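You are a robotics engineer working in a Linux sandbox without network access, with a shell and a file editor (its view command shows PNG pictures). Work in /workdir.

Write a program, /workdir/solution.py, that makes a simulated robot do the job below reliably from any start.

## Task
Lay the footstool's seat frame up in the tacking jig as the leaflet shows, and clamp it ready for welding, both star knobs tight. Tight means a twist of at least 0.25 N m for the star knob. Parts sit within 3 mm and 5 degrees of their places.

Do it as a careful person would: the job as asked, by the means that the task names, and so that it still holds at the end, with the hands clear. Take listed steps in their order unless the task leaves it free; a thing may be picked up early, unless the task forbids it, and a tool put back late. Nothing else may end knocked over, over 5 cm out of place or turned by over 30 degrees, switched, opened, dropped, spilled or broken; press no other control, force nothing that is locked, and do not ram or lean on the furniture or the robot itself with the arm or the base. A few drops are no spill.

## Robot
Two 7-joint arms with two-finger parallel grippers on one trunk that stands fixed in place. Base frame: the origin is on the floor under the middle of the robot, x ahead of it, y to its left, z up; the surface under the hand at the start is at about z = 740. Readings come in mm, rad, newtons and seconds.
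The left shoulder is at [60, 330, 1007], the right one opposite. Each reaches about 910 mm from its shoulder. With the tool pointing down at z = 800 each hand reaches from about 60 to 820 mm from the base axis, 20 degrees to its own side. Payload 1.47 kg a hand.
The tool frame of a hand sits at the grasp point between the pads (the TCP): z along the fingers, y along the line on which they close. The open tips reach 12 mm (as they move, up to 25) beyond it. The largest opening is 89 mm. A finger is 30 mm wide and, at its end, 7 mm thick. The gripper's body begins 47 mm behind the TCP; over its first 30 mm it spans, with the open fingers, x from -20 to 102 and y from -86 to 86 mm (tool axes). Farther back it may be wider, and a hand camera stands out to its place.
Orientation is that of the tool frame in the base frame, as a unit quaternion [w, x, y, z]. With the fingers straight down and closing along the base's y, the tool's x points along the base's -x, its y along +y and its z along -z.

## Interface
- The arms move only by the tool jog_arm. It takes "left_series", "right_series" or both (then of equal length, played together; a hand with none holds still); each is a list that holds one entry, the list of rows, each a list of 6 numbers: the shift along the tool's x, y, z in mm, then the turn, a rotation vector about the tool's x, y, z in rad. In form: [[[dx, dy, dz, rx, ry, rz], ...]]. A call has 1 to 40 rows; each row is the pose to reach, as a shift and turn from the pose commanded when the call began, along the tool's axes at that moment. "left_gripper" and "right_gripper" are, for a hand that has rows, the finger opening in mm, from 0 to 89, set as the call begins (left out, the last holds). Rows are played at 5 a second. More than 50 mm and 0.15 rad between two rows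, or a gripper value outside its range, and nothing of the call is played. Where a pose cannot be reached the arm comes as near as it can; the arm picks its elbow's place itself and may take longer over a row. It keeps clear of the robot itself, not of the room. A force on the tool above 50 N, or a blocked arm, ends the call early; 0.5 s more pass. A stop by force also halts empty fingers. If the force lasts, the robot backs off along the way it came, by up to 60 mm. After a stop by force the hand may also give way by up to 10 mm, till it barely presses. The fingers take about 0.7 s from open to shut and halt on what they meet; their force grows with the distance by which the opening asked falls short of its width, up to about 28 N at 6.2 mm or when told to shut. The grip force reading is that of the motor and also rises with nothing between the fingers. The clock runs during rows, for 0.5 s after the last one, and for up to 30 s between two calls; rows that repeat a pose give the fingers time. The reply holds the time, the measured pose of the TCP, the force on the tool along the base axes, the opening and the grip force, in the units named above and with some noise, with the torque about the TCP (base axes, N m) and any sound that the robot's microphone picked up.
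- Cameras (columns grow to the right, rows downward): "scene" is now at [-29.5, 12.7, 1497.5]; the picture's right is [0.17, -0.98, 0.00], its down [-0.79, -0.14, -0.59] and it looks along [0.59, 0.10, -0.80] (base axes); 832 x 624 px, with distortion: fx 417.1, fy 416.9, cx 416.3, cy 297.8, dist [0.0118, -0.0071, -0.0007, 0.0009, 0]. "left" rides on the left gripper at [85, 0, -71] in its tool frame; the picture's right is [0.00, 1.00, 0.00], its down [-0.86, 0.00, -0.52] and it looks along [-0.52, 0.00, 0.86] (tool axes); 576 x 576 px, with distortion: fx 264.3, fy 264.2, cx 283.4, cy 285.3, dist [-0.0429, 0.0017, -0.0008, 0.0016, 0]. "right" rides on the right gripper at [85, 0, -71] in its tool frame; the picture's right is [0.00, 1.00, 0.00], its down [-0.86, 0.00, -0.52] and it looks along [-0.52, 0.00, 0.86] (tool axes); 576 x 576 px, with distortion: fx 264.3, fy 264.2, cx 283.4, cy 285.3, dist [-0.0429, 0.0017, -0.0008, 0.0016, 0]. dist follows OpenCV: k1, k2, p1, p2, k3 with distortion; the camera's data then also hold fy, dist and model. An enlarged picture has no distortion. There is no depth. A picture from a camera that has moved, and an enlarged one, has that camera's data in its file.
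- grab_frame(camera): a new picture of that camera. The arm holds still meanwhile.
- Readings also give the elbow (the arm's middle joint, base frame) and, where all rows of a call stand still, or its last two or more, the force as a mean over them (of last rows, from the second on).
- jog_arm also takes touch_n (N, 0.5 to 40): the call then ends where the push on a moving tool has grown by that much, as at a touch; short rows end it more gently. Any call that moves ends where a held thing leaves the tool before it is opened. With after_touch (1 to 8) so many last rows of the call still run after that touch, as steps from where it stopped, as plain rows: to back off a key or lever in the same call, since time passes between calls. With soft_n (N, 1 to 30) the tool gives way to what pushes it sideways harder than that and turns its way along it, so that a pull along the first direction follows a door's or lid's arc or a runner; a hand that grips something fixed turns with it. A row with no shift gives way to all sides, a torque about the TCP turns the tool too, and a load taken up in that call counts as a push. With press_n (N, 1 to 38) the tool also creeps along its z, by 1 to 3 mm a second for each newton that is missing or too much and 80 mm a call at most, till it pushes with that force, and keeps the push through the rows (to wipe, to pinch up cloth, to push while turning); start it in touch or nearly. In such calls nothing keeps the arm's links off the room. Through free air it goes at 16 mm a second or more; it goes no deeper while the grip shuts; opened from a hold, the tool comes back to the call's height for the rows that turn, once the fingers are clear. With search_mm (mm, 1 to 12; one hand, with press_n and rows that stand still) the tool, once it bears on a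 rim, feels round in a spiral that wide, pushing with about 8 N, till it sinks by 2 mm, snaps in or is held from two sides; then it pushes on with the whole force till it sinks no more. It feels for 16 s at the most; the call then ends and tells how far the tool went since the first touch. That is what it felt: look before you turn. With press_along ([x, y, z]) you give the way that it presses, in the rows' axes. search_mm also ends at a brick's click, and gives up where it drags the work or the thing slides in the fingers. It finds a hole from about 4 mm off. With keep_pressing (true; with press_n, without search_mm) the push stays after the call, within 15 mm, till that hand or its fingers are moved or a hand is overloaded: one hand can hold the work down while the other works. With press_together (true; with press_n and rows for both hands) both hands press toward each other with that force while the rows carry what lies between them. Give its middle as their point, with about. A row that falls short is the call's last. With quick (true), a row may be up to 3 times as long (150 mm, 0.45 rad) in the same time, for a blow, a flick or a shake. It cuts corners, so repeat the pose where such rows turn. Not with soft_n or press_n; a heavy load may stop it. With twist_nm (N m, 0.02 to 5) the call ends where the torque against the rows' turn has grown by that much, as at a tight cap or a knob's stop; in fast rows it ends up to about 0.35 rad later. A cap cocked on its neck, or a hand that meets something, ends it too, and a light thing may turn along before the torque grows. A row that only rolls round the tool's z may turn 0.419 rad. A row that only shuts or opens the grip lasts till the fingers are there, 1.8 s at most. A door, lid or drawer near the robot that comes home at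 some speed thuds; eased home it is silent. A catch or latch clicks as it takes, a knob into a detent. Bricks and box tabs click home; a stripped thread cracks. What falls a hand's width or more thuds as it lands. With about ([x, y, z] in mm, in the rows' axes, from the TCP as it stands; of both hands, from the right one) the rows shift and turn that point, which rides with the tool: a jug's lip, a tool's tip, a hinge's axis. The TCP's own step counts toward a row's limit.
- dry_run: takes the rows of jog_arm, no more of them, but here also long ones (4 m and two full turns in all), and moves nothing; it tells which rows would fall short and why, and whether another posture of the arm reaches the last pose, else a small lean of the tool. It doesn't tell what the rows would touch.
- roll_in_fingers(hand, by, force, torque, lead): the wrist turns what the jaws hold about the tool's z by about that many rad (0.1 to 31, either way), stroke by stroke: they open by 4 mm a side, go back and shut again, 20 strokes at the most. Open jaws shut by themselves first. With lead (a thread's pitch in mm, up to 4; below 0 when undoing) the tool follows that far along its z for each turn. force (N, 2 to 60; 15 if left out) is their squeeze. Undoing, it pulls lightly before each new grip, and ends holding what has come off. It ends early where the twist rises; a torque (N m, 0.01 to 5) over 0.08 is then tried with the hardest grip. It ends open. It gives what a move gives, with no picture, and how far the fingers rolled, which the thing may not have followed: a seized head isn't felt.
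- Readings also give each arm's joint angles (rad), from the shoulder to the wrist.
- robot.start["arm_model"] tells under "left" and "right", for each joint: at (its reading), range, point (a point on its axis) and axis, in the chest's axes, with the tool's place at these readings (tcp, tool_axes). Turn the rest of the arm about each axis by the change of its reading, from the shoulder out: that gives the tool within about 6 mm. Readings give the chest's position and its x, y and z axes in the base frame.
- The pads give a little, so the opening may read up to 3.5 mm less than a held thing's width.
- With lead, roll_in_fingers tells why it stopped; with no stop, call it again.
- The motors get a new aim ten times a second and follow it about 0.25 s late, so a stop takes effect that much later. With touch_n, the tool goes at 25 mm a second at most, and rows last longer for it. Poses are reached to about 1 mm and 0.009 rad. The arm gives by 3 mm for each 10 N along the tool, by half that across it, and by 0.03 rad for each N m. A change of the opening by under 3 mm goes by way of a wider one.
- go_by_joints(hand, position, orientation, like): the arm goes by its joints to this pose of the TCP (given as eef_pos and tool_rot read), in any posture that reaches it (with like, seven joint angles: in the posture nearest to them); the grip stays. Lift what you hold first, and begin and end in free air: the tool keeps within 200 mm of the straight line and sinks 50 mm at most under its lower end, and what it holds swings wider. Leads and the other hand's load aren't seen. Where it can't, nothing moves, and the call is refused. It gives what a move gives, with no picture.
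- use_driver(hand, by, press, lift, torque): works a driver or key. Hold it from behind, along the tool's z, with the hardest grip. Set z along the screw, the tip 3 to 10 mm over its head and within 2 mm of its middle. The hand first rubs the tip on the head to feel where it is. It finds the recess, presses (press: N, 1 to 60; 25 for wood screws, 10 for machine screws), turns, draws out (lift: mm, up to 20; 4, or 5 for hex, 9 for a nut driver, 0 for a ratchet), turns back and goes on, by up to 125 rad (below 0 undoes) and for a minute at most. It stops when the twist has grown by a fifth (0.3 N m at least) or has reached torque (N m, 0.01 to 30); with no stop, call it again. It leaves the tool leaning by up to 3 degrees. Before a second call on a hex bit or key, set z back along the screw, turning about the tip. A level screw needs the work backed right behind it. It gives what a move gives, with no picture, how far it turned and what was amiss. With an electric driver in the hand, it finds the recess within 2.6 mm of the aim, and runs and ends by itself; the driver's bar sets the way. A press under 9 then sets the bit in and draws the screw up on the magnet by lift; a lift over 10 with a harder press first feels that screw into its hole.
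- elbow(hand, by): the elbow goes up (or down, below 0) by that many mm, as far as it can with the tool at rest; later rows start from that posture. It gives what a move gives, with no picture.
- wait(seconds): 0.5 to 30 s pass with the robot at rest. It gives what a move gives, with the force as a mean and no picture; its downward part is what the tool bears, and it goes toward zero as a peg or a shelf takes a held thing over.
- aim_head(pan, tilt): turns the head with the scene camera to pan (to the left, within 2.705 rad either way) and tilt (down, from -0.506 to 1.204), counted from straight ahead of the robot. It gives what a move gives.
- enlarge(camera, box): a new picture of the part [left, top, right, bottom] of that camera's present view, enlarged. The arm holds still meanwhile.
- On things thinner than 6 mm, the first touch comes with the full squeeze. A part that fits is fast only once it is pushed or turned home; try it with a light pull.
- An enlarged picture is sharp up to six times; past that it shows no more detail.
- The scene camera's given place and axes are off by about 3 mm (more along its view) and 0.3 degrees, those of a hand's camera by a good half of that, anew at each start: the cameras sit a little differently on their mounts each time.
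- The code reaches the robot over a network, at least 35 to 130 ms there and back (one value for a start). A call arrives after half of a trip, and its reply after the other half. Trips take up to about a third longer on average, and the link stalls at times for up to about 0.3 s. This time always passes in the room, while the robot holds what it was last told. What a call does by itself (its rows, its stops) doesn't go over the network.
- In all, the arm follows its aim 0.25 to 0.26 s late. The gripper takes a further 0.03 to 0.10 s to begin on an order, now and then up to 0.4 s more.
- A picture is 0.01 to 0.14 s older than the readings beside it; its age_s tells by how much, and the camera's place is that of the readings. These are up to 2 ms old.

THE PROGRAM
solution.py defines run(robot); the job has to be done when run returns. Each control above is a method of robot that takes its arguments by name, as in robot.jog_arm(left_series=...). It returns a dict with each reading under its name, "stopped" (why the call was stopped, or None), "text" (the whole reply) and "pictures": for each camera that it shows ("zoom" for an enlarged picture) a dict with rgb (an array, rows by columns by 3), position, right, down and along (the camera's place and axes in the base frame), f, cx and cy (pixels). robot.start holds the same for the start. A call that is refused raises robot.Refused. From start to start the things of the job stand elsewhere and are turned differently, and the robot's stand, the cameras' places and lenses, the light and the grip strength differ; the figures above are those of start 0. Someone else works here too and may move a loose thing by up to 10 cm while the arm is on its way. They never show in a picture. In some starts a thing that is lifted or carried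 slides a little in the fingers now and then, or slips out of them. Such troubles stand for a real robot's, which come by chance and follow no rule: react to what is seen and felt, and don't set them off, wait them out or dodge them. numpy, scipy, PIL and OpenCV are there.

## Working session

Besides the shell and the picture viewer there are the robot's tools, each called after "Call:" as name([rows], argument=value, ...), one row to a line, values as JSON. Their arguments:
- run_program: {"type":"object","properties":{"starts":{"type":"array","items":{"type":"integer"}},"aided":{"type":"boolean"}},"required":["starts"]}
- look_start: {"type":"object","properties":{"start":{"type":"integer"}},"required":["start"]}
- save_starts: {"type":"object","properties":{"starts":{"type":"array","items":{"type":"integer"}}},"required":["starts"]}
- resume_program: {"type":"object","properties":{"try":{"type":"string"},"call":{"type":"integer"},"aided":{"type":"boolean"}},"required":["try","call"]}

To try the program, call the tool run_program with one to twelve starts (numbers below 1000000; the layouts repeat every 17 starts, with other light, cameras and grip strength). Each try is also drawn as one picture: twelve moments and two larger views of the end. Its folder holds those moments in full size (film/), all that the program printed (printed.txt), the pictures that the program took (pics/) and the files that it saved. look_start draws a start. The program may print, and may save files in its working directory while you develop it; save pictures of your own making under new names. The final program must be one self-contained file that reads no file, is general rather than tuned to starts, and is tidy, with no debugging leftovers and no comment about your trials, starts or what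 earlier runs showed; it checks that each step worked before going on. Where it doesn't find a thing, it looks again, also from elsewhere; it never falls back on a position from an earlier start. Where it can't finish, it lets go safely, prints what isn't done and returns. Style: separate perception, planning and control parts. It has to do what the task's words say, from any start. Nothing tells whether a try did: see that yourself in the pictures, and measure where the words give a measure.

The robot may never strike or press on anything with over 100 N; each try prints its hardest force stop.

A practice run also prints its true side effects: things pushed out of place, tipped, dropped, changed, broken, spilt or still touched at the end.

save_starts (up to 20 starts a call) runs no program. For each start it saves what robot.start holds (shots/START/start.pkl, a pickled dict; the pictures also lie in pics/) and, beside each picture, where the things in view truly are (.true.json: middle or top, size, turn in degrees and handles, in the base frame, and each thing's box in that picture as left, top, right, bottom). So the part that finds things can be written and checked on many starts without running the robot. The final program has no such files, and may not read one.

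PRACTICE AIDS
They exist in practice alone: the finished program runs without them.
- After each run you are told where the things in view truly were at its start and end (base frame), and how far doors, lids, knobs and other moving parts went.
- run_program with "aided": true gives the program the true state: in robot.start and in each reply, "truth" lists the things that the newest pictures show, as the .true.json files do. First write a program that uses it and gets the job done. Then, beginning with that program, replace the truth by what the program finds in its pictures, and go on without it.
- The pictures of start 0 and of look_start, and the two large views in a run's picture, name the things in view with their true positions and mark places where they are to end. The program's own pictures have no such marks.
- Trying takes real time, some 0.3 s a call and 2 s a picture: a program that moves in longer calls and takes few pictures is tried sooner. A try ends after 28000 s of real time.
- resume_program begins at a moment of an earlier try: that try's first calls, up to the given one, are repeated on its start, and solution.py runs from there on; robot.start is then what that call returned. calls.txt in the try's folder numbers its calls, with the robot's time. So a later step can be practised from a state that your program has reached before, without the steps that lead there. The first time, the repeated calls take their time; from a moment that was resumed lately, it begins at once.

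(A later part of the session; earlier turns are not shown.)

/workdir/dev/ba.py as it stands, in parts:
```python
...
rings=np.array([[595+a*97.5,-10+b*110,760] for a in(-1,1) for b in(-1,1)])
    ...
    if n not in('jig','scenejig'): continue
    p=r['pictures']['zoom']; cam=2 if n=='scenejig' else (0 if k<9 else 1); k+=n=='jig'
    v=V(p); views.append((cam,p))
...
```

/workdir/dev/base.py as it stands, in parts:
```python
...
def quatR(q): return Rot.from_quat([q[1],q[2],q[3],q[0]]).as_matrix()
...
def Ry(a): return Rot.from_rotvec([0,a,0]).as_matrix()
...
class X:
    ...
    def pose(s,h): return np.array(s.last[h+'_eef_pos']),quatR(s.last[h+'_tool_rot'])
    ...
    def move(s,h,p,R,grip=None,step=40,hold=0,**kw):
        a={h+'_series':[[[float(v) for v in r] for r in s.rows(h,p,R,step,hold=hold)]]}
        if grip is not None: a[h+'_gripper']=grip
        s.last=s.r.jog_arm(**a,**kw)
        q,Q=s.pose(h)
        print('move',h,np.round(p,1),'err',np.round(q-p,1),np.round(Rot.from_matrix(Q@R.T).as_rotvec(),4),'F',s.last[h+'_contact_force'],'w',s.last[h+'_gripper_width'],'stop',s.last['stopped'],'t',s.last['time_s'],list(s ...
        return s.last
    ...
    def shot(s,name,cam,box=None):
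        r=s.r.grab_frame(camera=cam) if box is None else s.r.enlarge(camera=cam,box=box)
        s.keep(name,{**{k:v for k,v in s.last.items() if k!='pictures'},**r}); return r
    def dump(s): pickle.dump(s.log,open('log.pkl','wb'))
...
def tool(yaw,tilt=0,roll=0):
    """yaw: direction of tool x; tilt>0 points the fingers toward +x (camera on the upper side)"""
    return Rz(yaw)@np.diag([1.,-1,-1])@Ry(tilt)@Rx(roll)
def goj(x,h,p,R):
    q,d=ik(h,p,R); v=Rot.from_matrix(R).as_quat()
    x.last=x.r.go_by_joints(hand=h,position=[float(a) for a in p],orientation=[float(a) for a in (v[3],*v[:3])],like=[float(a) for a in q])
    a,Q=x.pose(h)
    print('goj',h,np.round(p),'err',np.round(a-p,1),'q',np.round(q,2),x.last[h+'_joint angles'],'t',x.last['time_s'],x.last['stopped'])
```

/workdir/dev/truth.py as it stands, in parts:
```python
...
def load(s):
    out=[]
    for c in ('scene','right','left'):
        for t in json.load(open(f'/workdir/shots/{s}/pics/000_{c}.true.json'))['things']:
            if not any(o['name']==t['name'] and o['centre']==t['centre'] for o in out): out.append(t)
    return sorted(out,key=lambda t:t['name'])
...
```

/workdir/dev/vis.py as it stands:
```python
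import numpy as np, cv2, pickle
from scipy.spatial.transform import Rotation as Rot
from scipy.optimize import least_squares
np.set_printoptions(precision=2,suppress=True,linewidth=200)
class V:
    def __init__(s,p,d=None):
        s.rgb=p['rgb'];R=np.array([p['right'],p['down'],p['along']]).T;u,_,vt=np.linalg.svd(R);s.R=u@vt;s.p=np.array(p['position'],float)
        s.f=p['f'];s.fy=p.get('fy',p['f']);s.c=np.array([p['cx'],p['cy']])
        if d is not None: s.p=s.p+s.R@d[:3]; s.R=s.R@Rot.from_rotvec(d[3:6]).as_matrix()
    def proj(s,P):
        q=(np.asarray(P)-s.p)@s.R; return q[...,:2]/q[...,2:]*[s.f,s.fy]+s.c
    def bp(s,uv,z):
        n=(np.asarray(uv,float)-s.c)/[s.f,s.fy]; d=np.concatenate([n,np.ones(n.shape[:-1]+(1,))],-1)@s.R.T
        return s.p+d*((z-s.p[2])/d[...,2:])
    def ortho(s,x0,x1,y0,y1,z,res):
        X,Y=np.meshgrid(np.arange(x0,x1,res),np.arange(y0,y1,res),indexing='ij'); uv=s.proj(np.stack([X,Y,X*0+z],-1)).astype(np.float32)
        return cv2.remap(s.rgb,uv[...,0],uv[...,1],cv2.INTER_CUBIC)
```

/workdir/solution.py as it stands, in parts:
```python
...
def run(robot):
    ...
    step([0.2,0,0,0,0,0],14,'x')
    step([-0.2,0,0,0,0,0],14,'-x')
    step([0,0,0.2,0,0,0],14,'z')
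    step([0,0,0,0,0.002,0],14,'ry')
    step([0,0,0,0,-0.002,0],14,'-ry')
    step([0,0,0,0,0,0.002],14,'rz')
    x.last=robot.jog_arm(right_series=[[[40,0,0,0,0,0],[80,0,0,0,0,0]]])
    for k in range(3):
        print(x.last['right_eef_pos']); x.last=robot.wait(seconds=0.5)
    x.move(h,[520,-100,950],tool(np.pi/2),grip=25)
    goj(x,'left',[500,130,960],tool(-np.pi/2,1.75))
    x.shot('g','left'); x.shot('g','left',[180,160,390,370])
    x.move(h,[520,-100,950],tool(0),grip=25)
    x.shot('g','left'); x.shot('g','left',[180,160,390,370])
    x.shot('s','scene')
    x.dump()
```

View /workdir/dev/m.png

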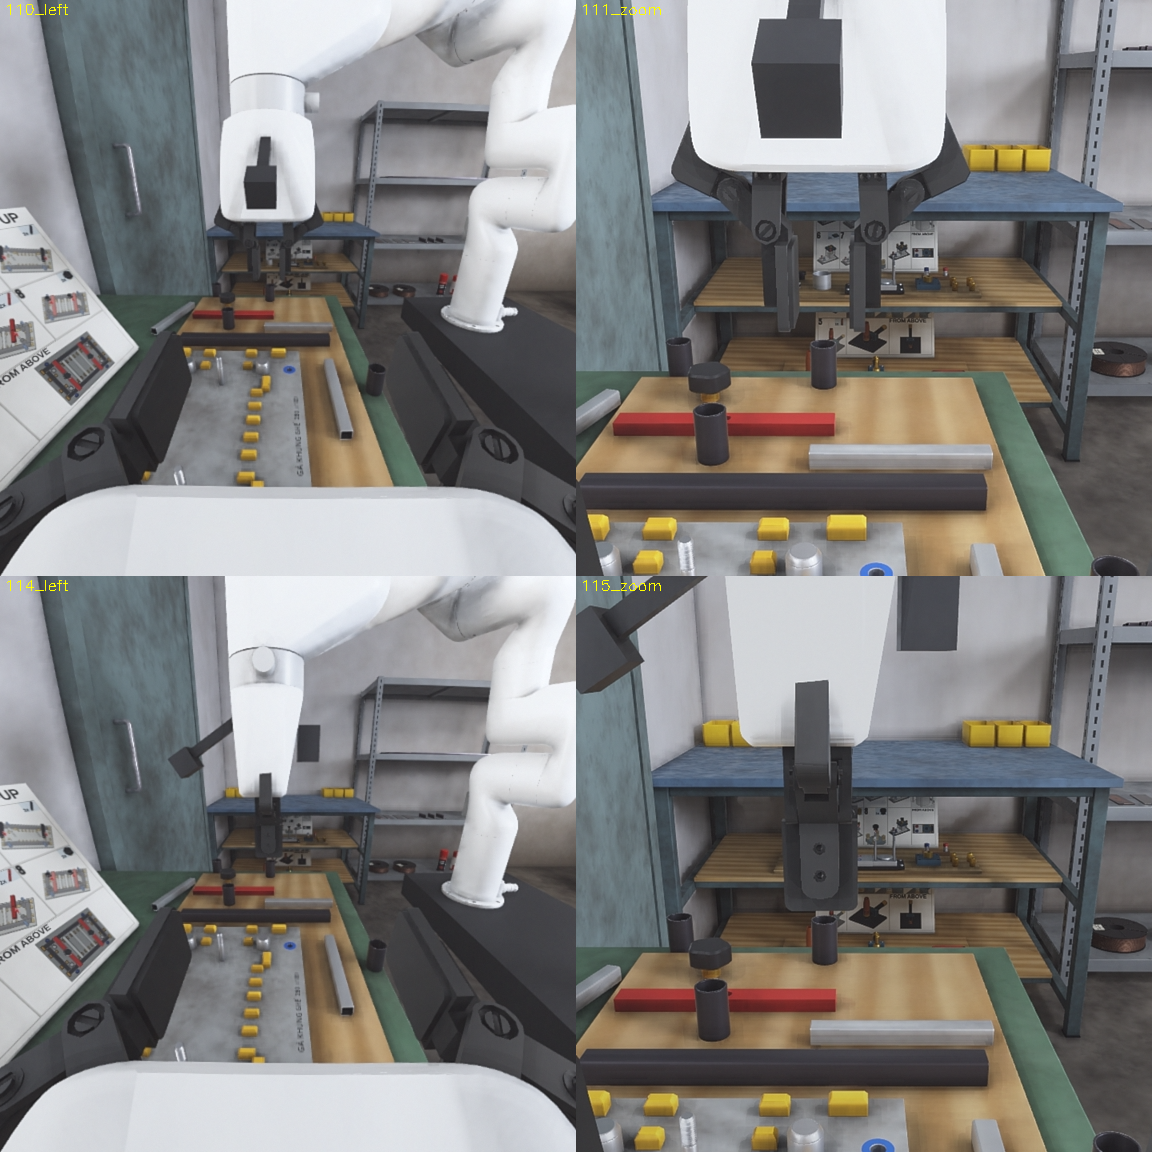

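```bash
cd /workdir; cat > dev/ba3.py <<'E'
exec(open('dev/ba.py').read().split('def res')[0]); exec(open('dev/base.py').read())
recs=[r for n,r in L if n in('jig','scenejig')]
a=np.arctan2(.517,.856); M=np.array([[0,1,0],[-np.cos(a),0,-np.sin(a)],[-np.sin(a),0,np.cos(a)]]).T
E=lambda w:Rot.from_rotvec(w).as_matrix()
G={}
for cam,h in enumerate(('left','right')):
    D=[(V(p),np.array(recs[vi][h+'_eef_pos']),quatR(recs[vi][h+'_tool_rot'])) for vi,(c,p) in enumerate(views) if c==cam]
    def f(x): return np.concatenate([np.r_[(t+R@x[:3]+x[3:6]-v.p),300*Rot.from_matrix(E(x[6:9])@R@M@E(x[9:12])@v.R.T).as_rotvec()] for v,t,R in D])
    s=least_squares(f,np.zeros(12)); print(h,s.x[:6],1000*s.x[6:],np.std(s.fun.reshape(-1,6),axis=0)); G[cam]=s.x
def mk(vi,x,mode):
    cam,p=views[vi]; v=V(p)
    if cam<2:
        h=('left','right')[cam]; g=G[cam]
        if mode==0: R=quatR(recs[vi][h+'_tool_rot']); v.R=R@M; v.p=recs[vi][h+'_eef_pos']+R@[85,0,-71]
        else: v.p=v.p-g[3:6]; v.R=E(g[6:9]).T@v.R
    d=x[12+6*cam:18+6*cam]; v.p=v.p+v.R@d[:3]; v.R=v.R@E(d[3:]); return v
for mode in (0,1):
    def res(x,show=False):
        P=x[:12].reshape(4,3); out=[]
        for vi,i,uv,_ in obs:
            v=mk(vi,x,mode); out.append((v.proj(P[i])-uv)*np.linalg.norm(P[i]-v.p)/v.f)
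        if show: print('rms',np.std(out))
        return np.r_[np.ravel(out)/0.1,(x[12:].reshape(3,6)/[2,2,2,.004,.004,.004]).ravel()]
    s=least_squares(res,np.r_[rings.ravel(),np.zeros(18)],x_scale='jac'); res(s.x,True)
    print(s.x[:12].reshape(4,3)); print(s.x[12:].reshape(3,6)*[1,1,1,1000,1000,1000])
import copy
pickle.dump(([vars(mk(vi,s.x,1)) for vi in range(len(views))],s.x[:12].reshape(4,3)),open('dev/ba14.pkl','wb'))
E
python3 dev/ba3.py
```

```text
64 9.309908164710876 472.8 (576, 576, 3)
left [ 84.93  -0.09 -70.03   1.28   0.51  -0.1 ] [ 0.45  0.65  3.86  0.02 -1.45  3.3 ] [0.09 0.16 0.2  0.23 0.24 0.2 ]
right [ 84.98  -0.   -70.84  -1.55   0.17  -0.19] [ 0.37 -0.11  0.06 -0.36 -0.63 -0.45] [0.14 0.19 0.2  0.21 0.25 0.23]
rms 0.27697290660500845
[[ 492.28 -119.85  766.35]
 [ 492.3   100.52  766.31]
 [ 687.76 -119.92  766.24]
 [ 687.74  100.5   766.11]]
[[-1.92 -0.6   0.1   2.13 -3.58 -1.03]
 [-0.34 -0.22 -3.03 -0.21 -0.24 -0.08]
 [-0.32  0.03  3.96 -2.94  0.68  4.54]]
rms 0.13948919157092676
[[ 492.63 -119.76  765.96]
 [ 492.37  100.15  765.99]
 [ 687.7  -119.52  765.96]
 [ 687.44  100.34  765.92]]
[[-1.77 -0.48  0.21  1.61 -2.14 -5.52]
 [-0.18 -0.14 -2.2   0.91  0.08 -0.88]
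 [ 0.76  0.64  6.21 -2.35 -0.32  3.74]]
```

```bash
cd /workdir
cat > dev/carve.py <<'E'
exec(open('dev/vis.py').read())
Vs,P=pickle.load(open('dev/ba14.pkl','rb')); C=P.mean(0); print(C)
vs=[]
for d in Vs:
    v=V.__new__(V); v.__dict__.update(d); vs.append(v)
def occ(pts,feat):
    out=np.full(pts.shape[:-1],9.)
    for v in vs:
        uv=v.proj(pts+C).astype(np.float32); f=feat(v)
        s=cv2.remap(f,uv[...,0],uv[...,1],cv2.INTER_LINEAR,borderValue=9); out=np.minimum(out,s)
    return out
def yel(v):
    r=v.rgb.astype(np.float32); f=(r[...,0]-r[...,2])/(r.sum(-1)+20); f[r.sum(-1)<200]=9; return f
rows=[]
for z in (0.5,3,5,7,8,9,10,11,12,13,14):
    X,Y=np.meshgrid(np.arange(-110,110,.25),np.arange(-160,160,.25),indexing='ij')
    m=(occ(np.stack([X,Y,X*0+z],-1),yel)>0.14).astype(np.uint8)
    n,lab,st,ce=cv2.connectedComponentsWithStats(m)
    B={}
    for i in range(1,n):
        if st[i,4]<30: continue
        x0,x1,y0,y1=st[i,1]*.25-110,(st[i,1]+st[i,3])*.25-110,st[i,0]*.25-160,(st[i,0]+st[i,2])*.25-160
        xs=sorted([abs(x0),abs(x1)]);ys=sorted([abs(y0),abs(y1)]); B.setdefault((round(np.mean(xs)/15),round(np.mean(ys)/5.01)),[]).append(xs+ys)
    print(z,' '.join(f"{len(b)}:"+','.join('%.1f'%q for q in np.median(b,0)) for k,b in sorted(B.items(),key=lambda a:a[0][1])))
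ims=[np.median([v.ortho(C[0]-125,C[0]+125,C[1]-170,C[1]+170,C[2]+z,0.25) for v in vs[1:8]+vs[10:17]],0) for z in (0,)]
cv2.imwrite('dev/m.png',ims[0][...,::-1])
# heights of peg tops and stud tops by photo-consistency
for name,c,r in (('peg',(55,106),12),('stud',(0,78),7)):
    T=[]
    zs=range(14,30,2) if name=='peg' else range(40,56,2)
    for z in zs: T.append(cv2.resize(np.median([v.ortho(C[0]+c[0]-16,C[0]+c[0]+16,C[1]+c[1]-16,C[1]+c[1]+16,C[2]+z,0.2) for v in vs],0),(160,160)))
    rows.append(np.hstack(T))
M=np.vstack(rows); M=np.pad(M,((0,0),(0,ims[0].shape[1]-M.shape[1]),(0,0)))
cv2.imwrite('dev/m.png',np.vstack([ims[0],M])[...,::-1])
E
python3 dev/carve.py
```

```text
[590.03  -9.7  765.96]
0.5 4:43.9,60.2,8.0,15.8 4:44.0,60.0,29.5,37.1 1:44.0,60.2,53.0,60.8 3:44.0,69.8,53.2,86.0 1:53.0,69.5,61.5,86.0 4:93.8,101.2,105.9,113.5 4:25.9,41.9,108.8,119.9 1:40.5,42.2,111.2,117.0 4:67.8,93.0,140.1,153.5 4:25.8,44.2,140.0,153.0
3 4:43.8,60.2,7.9,15.8 4:43.9,60.1,29.2,37.4 1:43.2,60.2,52.8,60.8 3:43.8,69.8,52.8,86.2 1:51.8,69.5,61.8,86.0 4:94.8,98.8,105.9,111.8 1:40.8,42.5,109.2,115.0 4:25.4,41.5,107.4,119.8 4:67.5,92.9,139.8,153.2 4:25.5,44.5,139.6,152.6 1:103.0,109.2,159.0,160.0
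5 4:43.8,60.1,7.8,15.8 3:43.8,60.0,29.2,37.2 1:45.5,60.0,29.2,37.0 1:43.5,60.0,53.0,61.0 3:43.8,69.8,52.8,86.0 1:52.8,69.5,61.8,86.0 1:25.5,40.2,105.8,119.5 1:40.5,41.8,108.8,111.8 2:94.2,96.8,105.9,110.2 3:25.5,42.0,108.5,119.5 4:67.4,92.8,139.8,152.8 4:25.6,44.4,139.8,152.2 1:71.8,76.5,159.2,160.0 2:104.8,108.8,158.4,160.0
7 4:44.1,59.4,8.4,15.2 3:44.2,59.8,29.8,36.8 1:46.2,58.8,29.8,36.5 1:44.0,59.0,53.2,61.0 3:44.2,69.8,53.0,85.8 1:54.8,69.0,62.0,85.8 1:25.8,40.5,105.5,119.2 3:26.0,42.0,108.5,119.2 1:42.2,46.0,109.8,116.0 4:67.5,92.5,139.5,152.5 4:26.0,43.8,139.1,151.8 1:70.2,75.8,158.8,160.0 2:103.0,107.8,157.8,160.0
8 4:44.8,58.8,8.8,14.8 3:44.8,59.2,30.0,36.2 1:47.0,58.2,30.0,36.0 1:44.8,58.2,53.2,61.0 3:44.8,69.2,53.2,85.5 1:55.5,68.2,62.0,85.5 1:26.2,40.0,105.5,118.8 3:26.5,42.8,108.2,119.0 4:67.5,92.2,139.4,152.4 4:26.2,43.2,138.9,151.2 1:70.0,75.2,158.5,160.0 2:102.0,107.2,157.4,160.0
9 4:45.2,57.9,9.0,14.2 4:45.2,57.9,30.2,35.8 2:45.2,58.2,53.5,60.6 2:45.4,68.2,53.4,85.1 2:57.4,68.0,61.9,85.0 2:26.9,41.5,106.1,118.2 2:26.9,42.6,108.5,118.5 4:67.8,91.8,139.4,151.9 4:27.0,42.8,138.9,150.8 1:69.0,75.0,158.2,160.0 2:101.1,106.8,157.0,160.0
10 4:45.8,57.1,9.5,13.9 4:45.9,57.0,30.5,35.2 1:46.5,58.5,53.8,61.0 2:45.9,57.2,53.6,60.5 1:45.2,68.5,53.2,84.5 3:58.8,66.8,62.2,84.2 2:27.8,41.0,106.5,117.5 1:43.2,45.2,110.8,113.5 2:27.4,40.9,108.6,117.9 4:68.1,91.2,139.2,151.4 4:27.5,42.0,138.9,150.1 1:103.0,110.0,155.5,160.0 1:68.5,74.5,158.2,160.0 1:97.5,102.5,157.8,160.0
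11 4:46.2,56.2,9.8,13.4 1:49.0,56.2,30.8,34.5 3:45.8,56.2,30.8,34.8 1:47.2,57.8,54.0,60.5 2:46.4,56.2,53.9,60.0 1:45.5,68.0,53.5,84.0 3:59.0,66.2,62.5,83.8 2:28.5,41.0,106.8,116.8 2:27.6,40.9,108.6,117.1 4:68.5,90.6,139.1,150.9 4:28.1,41.1,138.9,149.6 1:102.0,110.0,155.2,160.0 1:68.2,74.0,158.0,160.0 1:96.5,101.5,157.5,160.0
12 4:47.0,55.5,10.2,13.0 1:49.8,55.5,31.0,34.0 1:45.8,55.5,30.8,34.2 2:46.9,55.4,31.0,34.2 1:48.0,57.2,54.2,60.5 2:47.0,55.4,54.1,59.5 1:45.8,67.0,53.8,83.2 3:59.2,65.5,62.8,83.0 1:37.0,38.2,106.2,108.5 4:28.8,39.6,107.9,116.1 4:69.0,89.8,139.1,150.4 4:28.8,40.5,139.1,148.9 1:101.0,110.0,154.8,160.0 1:66.5,73.8,157.8,160.0 1:95.8,100.5,157.2,160.0
13 4:47.5,54.5,10.6,12.5 1:51.0,54.8,31.5,33.5 3:46.2,54.5,31.2,33.8 2:47.5,57.9,54.2,60.5 2:47.5,54.6,54.4,58.6 4:59.4,64.6,62.8,82.2 4:29.2,39.4,107.9,115.4 4:69.5,88.9,139.0,149.9 4:29.4,39.8,139.0,148.1 1:100.0,110.0,154.2,160.0 1:67.5,73.2,157.8,160.0 1:94.8,99.5,157.2,160.0
14 3:46.5,53.5,11.0,12.2 1:51.8,54.2,31.8,33.0 3:46.8,53.8,31.5,33.2 4:48.0,54.2,54.6,57.1 2:54.4,56.5,57.5,59.5 4:60.0,63.9,63.0,81.6 4:29.9,38.4,108.0,114.6 4:70.0,88.0,138.9,149.4 4:29.9,39.0,139.0,147.5 1:99.0,110.0,154.0,160.0 1:67.2,72.8,157.5,160.0 1:94.0,98.5,157.0,160.0[ WARN:0@12.586] global loadsave.cpp:1063 imwrite_ Unsupported depth image for selected encoder is fallbacked to CV_8U.
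```

View /workdir/dev/m.png

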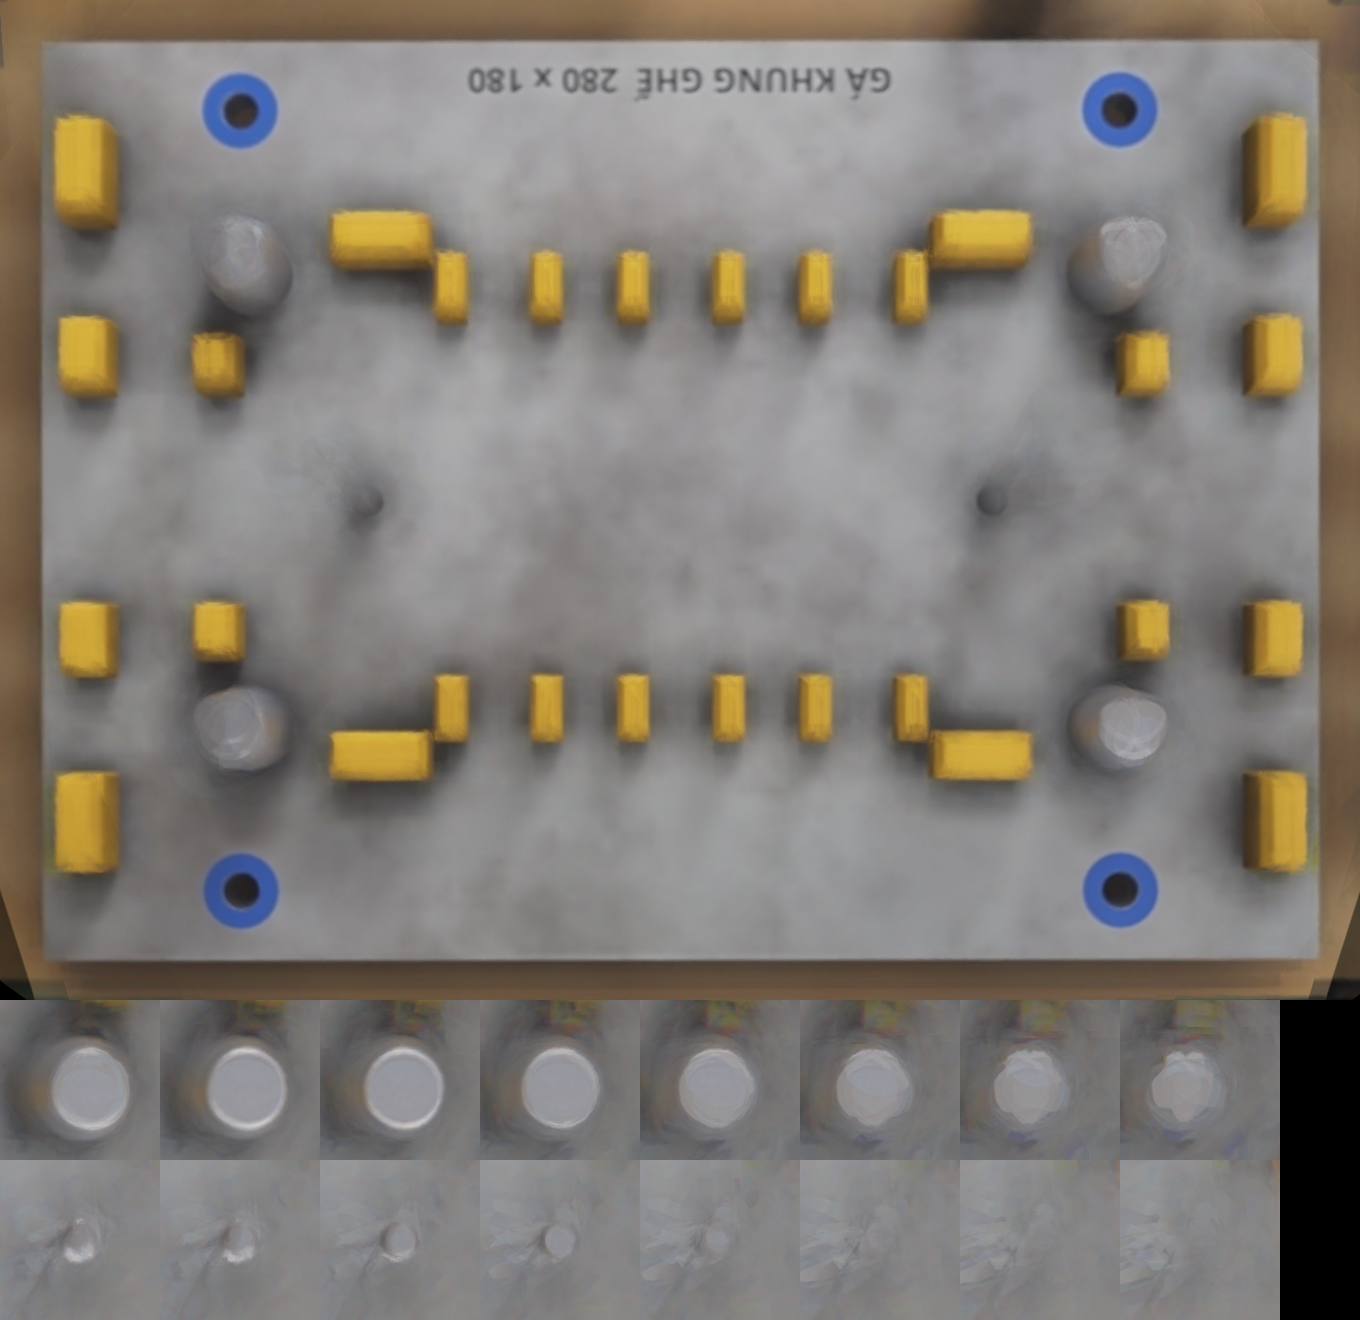

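```bash
cd /workdir
cat dev/base.py > solution.py; cat >> solution.py <<'E'
def run(robot):
    x=X(robot)
    def look(h,c,yaw,tilt,dist,half,name):
        R=tool(yaw,tilt); al=R@Ry(0.25)@np.array([-0.517,0,0.856])
        p=np.array(c)-al*dist-R@np.array([85,0,-71.])
        a,Q=x.pose(h)
        x.move(h,[a[0],a[1],max(a[2],900)],Q)
        x.move(h,[p[0],p[1],max(p[2],900)],R)
        x.move(h,p,R,hold=1,grip=89)
        v=285-264*np.tan(0.25); s=264*half/dist
        x.shot(name,h,[int(283-s),int(v-s),int(283+s),int(v+s)])
    goj(x,'left',[450,420,1000],tool(0.2))
    goj(x,'right',[450,-420,1000],tool(-0.2))
    look('left',[630,550,750],0,0.3,170,45,'lying')
    look('left',[620,550,750],1.57,-0.3,200,40,'lyingend')
    look('left',[589,420,772],1.57,-0.4,200,35,'pin')
    look('left',[742,460,762],0.3,0.3,170,25,'bar')
    look('left',[640,168,790],0.0,1.5,200,40,'stud') if False else None
    x.move('left',[450,420,1000],tool(0.2))
    look('right',[579,-263,765],0,0.3,170,30,'knob')
    look('right',[579,-263,765],-1.57,-0.45,200,35,'knobside')
    look('right',[699,-218,790],0,0.3,150,25,'sock')
    look('right',[640,12,790],1.57,1.35,260,45,'stud')
    look('right',[583,-17,775],1.57,1.35,230,30,'peg')
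    look('right',[588,90,772],0.3,1.35,200,30,'blocks')
    look('right',[542.5,-20,766],0,0.3,150,15,'hole')
    x.move('right',[450,-420,1000],tool(-0.2))
    x.dump()
E
```

```text
(no output)
```

Call:
run_program(starts=[8], aided=true)

```text
start 8: the program ran to its end; ended at 68 s after 48 calls; force stops 0; side effects: none; picture: runs/006_start8/film.png
truly, at the start (base frame, mm): blue stop pin middle [642.0, 542.0, 747.0], turned 172.0 degrees; blue stop pin middle [671.0, 556.0, 762.0], turned 2.0 degrees; blue stop pin middle [780.0, 283.0, 762.0], turned 16.0 degrees; blue stop pin middle [589.0, 420.0, 772.0], turned 132.0 degrees; long tube middle [605.0, 295.0, 760.0], turned 0.0 degrees; short tube middle [521.0, 348.0, 760.0], turned 0.0 degrees; red clamp bar middle [742.0, 460.0, 756.0], turned -150.0 degrees; long tube middle [605.0, -115.0, 760.0], turned 0.0 degrees; short tube middle [476.0, 140.0, 760.0], turned 72.0 degrees; red clamp bar middle [868.0, -251.0, 746.0], turned 90.0 degrees; thin tube middle [521.0, -168.0, 757.0], turned 0.0 degrees; thin tube middle [689.0, -168.0, 757.0], turned 0.0 degrees; thin tube middle [412.0, 153.0, 747.0], turned -91.0 degrees; round leg socket middle [628.0, -337.0, 771.0], turned 58.0 degrees; round leg socket middle [464.0, -364.0, 761.0], turned 6.0 degrees; round leg socket middle [699.0, -218.0, 771.0], turned -88.0 degrees
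truly, at the end (base frame, mm): blue stop pin middle [642.0, 542.0, 747.0], turned 172.0 degrees; blue stop pin middle [671.0, 556.0, 762.0], turned 2.0 degrees; blue stop pin middle [780.0, 283.0, 762.0], turned 16.0 degrees; blue stop pin middle [589.0, 420.0, 772.0], turned 132.0 degrees; long tube middle [605.0, 295.0, 760.0], turned 0.0 degrees; short tube middle [521.0, 348.0, 760.0], turned 0.0 degrees; red clamp bar middle [742.0, 460.0, 756.0], turned -150.0 degrees; long tube middle [605.0, -115.0, 760.0], turned 0.0 degrees; short tube middle [476.0, 140.0, 760.0], turned 72.0 degrees; red clamp bar middle [868.0, -251.0, 746.0], turned 90.0 degrees; thin tube middle [521.0, -168.0, 757.0], turned 0.0 degrees; thin tube middle [689.0, -168.0, 757.0], turned 0.0 degrees; thin tube middle [412.0, 153.0, 747.0], turned -91.0 degrees; round leg socket middle [628.0, -337.0, 771.0], turned 58.0 degrees; round leg socket middle [464.0, -364.0, 761.0], turned 6.0 degrees; round leg socket middle [699.0, -218.0, 771.0], turned -88.0 degrees
ve right [ 517.6 -263.   842.1] err [0.2 1.5 1.6] [ 0.0043 -0.001  -0.0014] F [-0.4, 0.3, 0.2] w 89.0 stop None t 31.0 []
move right [ 517.8 -261.5  900. ] err [-0.3 -1.1  1.7] [ 0.     -0.0023 -0.    ] F [0.3, 0.0, 0.5] w 89.0 stop None t 32.2 []
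move right [ 579.  -290.9  900. ] err [ 0.4 -0.8 -1.7] [ 0.0008  0.     -0.0008] F [-0.7, -0.1, -0.5] w 89.0 stop None t 35.4 []
move right [ 579.  -290.9  885.3] err [-1.   0.2 -0.2] [ 0.0022 -0.002   0.0016] F [-1.0, -0.1, 0.2] w 89.0 stop None t 36.5 []
move right [ 578.  -290.7  900. ] err [ 0.9 -0.2 -0.5] [-0.0017  0.0017 -0.0011] F [-0.8, 0.0, 0.2] w 89.0 stop None t 37.4 []
move right [ 637.8 -218.   900. ] err [-0.1  0.5  0.7] [-0.004  -0.001  -0.0006] F [-0.1, -0.2, -0.4] w 89.0 stop None t 40.6 []
move right [ 637.8 -218.   847.1] err [-0.6  0.1  0.5] [0.004  0.0009 0.0006] F [-0.5, 0.3, -0.9] w 89.0 stop None t 41.8 []
move right [ 637.2 -217.9  900. ] err [ 1.5 -0.4 -0.5] [0. 0. 0.] F [0.5, -0.1, 0.2] w 89.0 stop None t 42.9 []
move right [ 639.9 -163.7  900. ] err [-0.8  0.5  0.4] [-0.0016 -0.0015  0.005 ] F [0.1, 0.1, 0.0] w 89.0 stop None t 46.4 []
move right [ 639.9 -163.7  819.4] err [-1.1  0.3 -1.1] [-0.0016 -0.0007 -0.0052] F [0.0, 1.2, -0.1] w 89.0 stop None t 47.8 []
move right [ 638.8 -163.4  900. ] err [0.1 0.7 1.8] [-0.0031  0.0013  0.0029] F [0.0, 0.0, -0.4] w 89.0 stop None t 49.1 []
move right [ 582.9 -166.6  900. ] err [ 0.5 -1.4 -1.7] [ 0.0054  0.0007 -0.0023] F [0.2, 0.2, -0.5] w 89.0 stop None t 50.3 []
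move right [ 582.9 -166.6  789.6] err [ 4.3  5.5 18.3] [-0.0822 -0.0181  0.0008] F [1.5, 4.3, 34.2] w 89.0 stop None t 51.7 []
move right [ 587.2 -161.1  900. ] err [ -1.8 -13.1 -16.9] [0.0806 0.0161 0.0003] F [0.8, 0.3, 0.1] w 89.0 stop None t 53.1 []
move right [470.   53.5 900. ] err [-1.  -0.6 -0.9] [0.0019 0.0017 0.0027] F [0.4, 1.0, -0.4] w 89.0 stop None t 56.9 []
move right [470.   53.5 771.9] err [ 1.3  2.3 12.2] [ 0.0492 -0.017   0.0021] F [-1.8, -3.3, 24.6] w 89.5 stop None t 58.5 []
move right [471.3  55.8 900. ] err [ -1.5   5.  -11.5] [-0.0498  0.0155  0.0009] F [0.2, 0.5, -0.3] w 88.6 stop None t 60.6 []
move right [481.3 -20.  900. ] err [ 2.1 -0.2  0. ] [ 0.0009 -0.003  -0.0059] F [0.0, 0.2, 1.0] w 88.6 stop None t 63.0 []
move right [481.3 -20.  823.1] err [-1.  -0.8  0.2] [-0.0023  0.0049  0.0017] F [-0.5, -0.3, -0.3] w 88.6 stop None t 64.2 []
move right [ 450 -420 1000] err [ 1.1  0.3 -3. ] [-0.0004 -0.004   0.0017] F [1.0, -0.7, -0.1] w 88.6 stop None t 67.8 []
```

```bash
cd /workdir; cat > dev/t3.py <<'E'
exec(open('dev/vis.py').read())
L=pickle.load(open('runs/006_start8/log.pkl','rb'))
T={'lying':[630,550,750],'lyingend':[620,550,750],'pin':[589,420,772],'bar':[742,460,762],'knob':[579,-263,778],'knobside':[579,-263,765],'sock':[699,-218,792],'stud':[640,12,790],'peg':[583,-17,775],'blocks':[588,90,772],'hole':[542.5,-20,766]}
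ims=[]
for n,r in L:
    v=V(r['pictures']['zoom']); c=np.array(T[n],float); d=c-v.p; d/=np.linalg.norm(d)
    if n in('bar','knob','sock','hole','lying'): e1,e2=np.array([0,-1.,0]),np.array([-1.,0,0])
    else:
        e1=np.cross(d,[0,0,1]);e1/=np.linalg.norm(e1); e2=np.array([0,0,-1.])
    a=(np.arange(440)-220)/(5 if n in('lying','stud','lyingend') else 8); P=c+a[None,:,None]*e1+a[:,None,None]*e2
    uv=v.proj(P).astype(np.float32); im=cv2.remap(v.rgb,uv[...,0],uv[...,1],cv2.INTER_CUBIC); im=(255*(im/255.)**0.7).astype(np.uint8)
    cv2.putText(im,f"{n} {5 if n in('lying','stud','lyingend') else 8}px/mm el{np.degrees(np.arcsin(-d[2])):.0f}",(4,14),0,0.5,(255,255,0),1); ims.append(im)
ims.append(ims[0]*0)
cv2.imwrite('dev/m.png',np.vstack([np.hstack(ims[i:i+4]) for i in (0,4,8)])[...,::-1])
print([t for n,r in L for t in r['truth'] if 'knob' in t['name']][:2])
E
python3 dev/t3.py
```

```text
[]
```

View /workdir/dev/m.png

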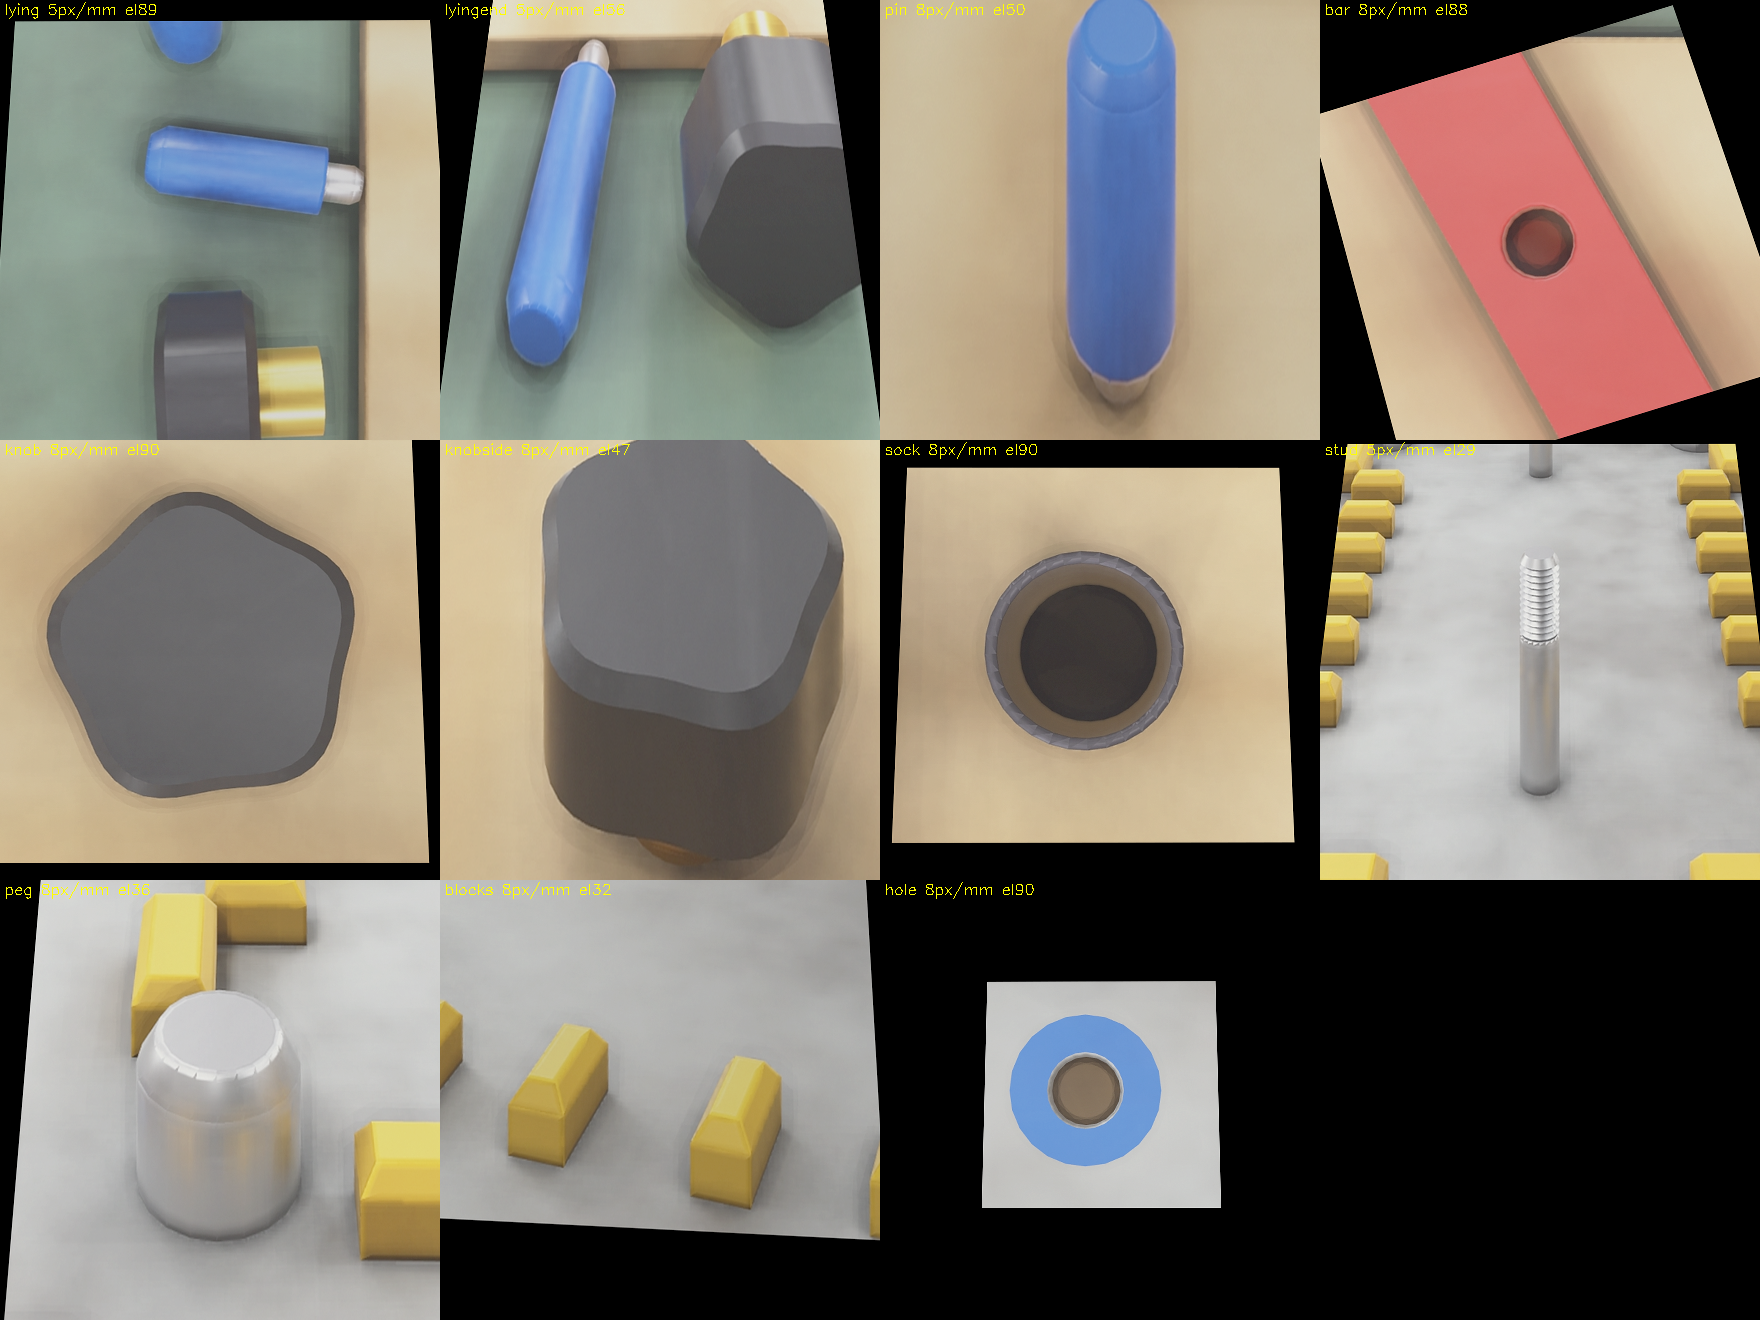

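```bash
cd /workdir
cat > dev/t4.py <<'E'
exec(open('dev/vis.py').read()); exec(open('dev/base.py').read())
L=pickle.load(open('runs/005_start14/log.pkl','rb'))
ims=[]
for k,ax in ((0,1),(1,1),(2,0),(3,0)):
    r=L[k][1]; p=list(r['pictures'].values())[0]; v=V(p); R=quatR(r['right_tool_rot']); t=np.array(r['right_eef_pos'])
    sc=2 if k%2==0 else 5; a=(np.arange(640)-320)/sc; z=(np.arange(640)-(560 if k%2==0 else 490))/sc
    P=t+a[None,:,None]*R[:,ax]+z[:,None,None]*R[:,2]
    if k==3: P=P+R[:,1]*(-15)
    if k==1: P=P+R[:,0]*(10)
    q=(P-v.p)@v.R; n=q[...,:2]/q[...,2:]
    if 'dist' in p: n=n*(1+p['dist'][0]*(n**2).sum(-1,keepdims=True))
    uv=(n*v.f+v.c).astype(np.float32); im=cv2.remap(v.rgb,uv[...,0],uv[...,1],cv2.INTER_CUBIC); im=(255*(im/255.)**(0.6 if k%2 else 1)).astype(np.uint8)
    st=50 if k%2==0 else 10
    for g in range(-300,300,st):
        x=int(320+g*sc); y=int((560 if k%2==0 else 490)+g*sc)
        cv2.line(im,(x,0),(x,12),(255,0,0)); cv2.line(im,(0,y),(12,y),(255,0,0)); cv2.putText(im,str(g),(x+2,22),0,0.35,(255,0,0)); cv2.putText(im,str(g),(14,y+4),0,0.35,(255,0,0))
        for g2 in range(-300,300,st): cv2.circle(im,(x,int((560 if k%2==0 else 490)+g2*sc)),1,(255,0,0),-1)
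    ims.append(im); print(R.T@(v.p-t))
cv2.imwrite('dev/m.png',np.vstack([np.hstack(ims[:2]),np.hstack(ims[2:])])[...,::-1])
E
python3 dev/t4.py
```

```text
[316.35 -19.72 -82.17]
[316.35 -19.82 -82.27]
[ -16.17 -315.48  -78.67]
[ -16.17 -315.48  -78.67]
```

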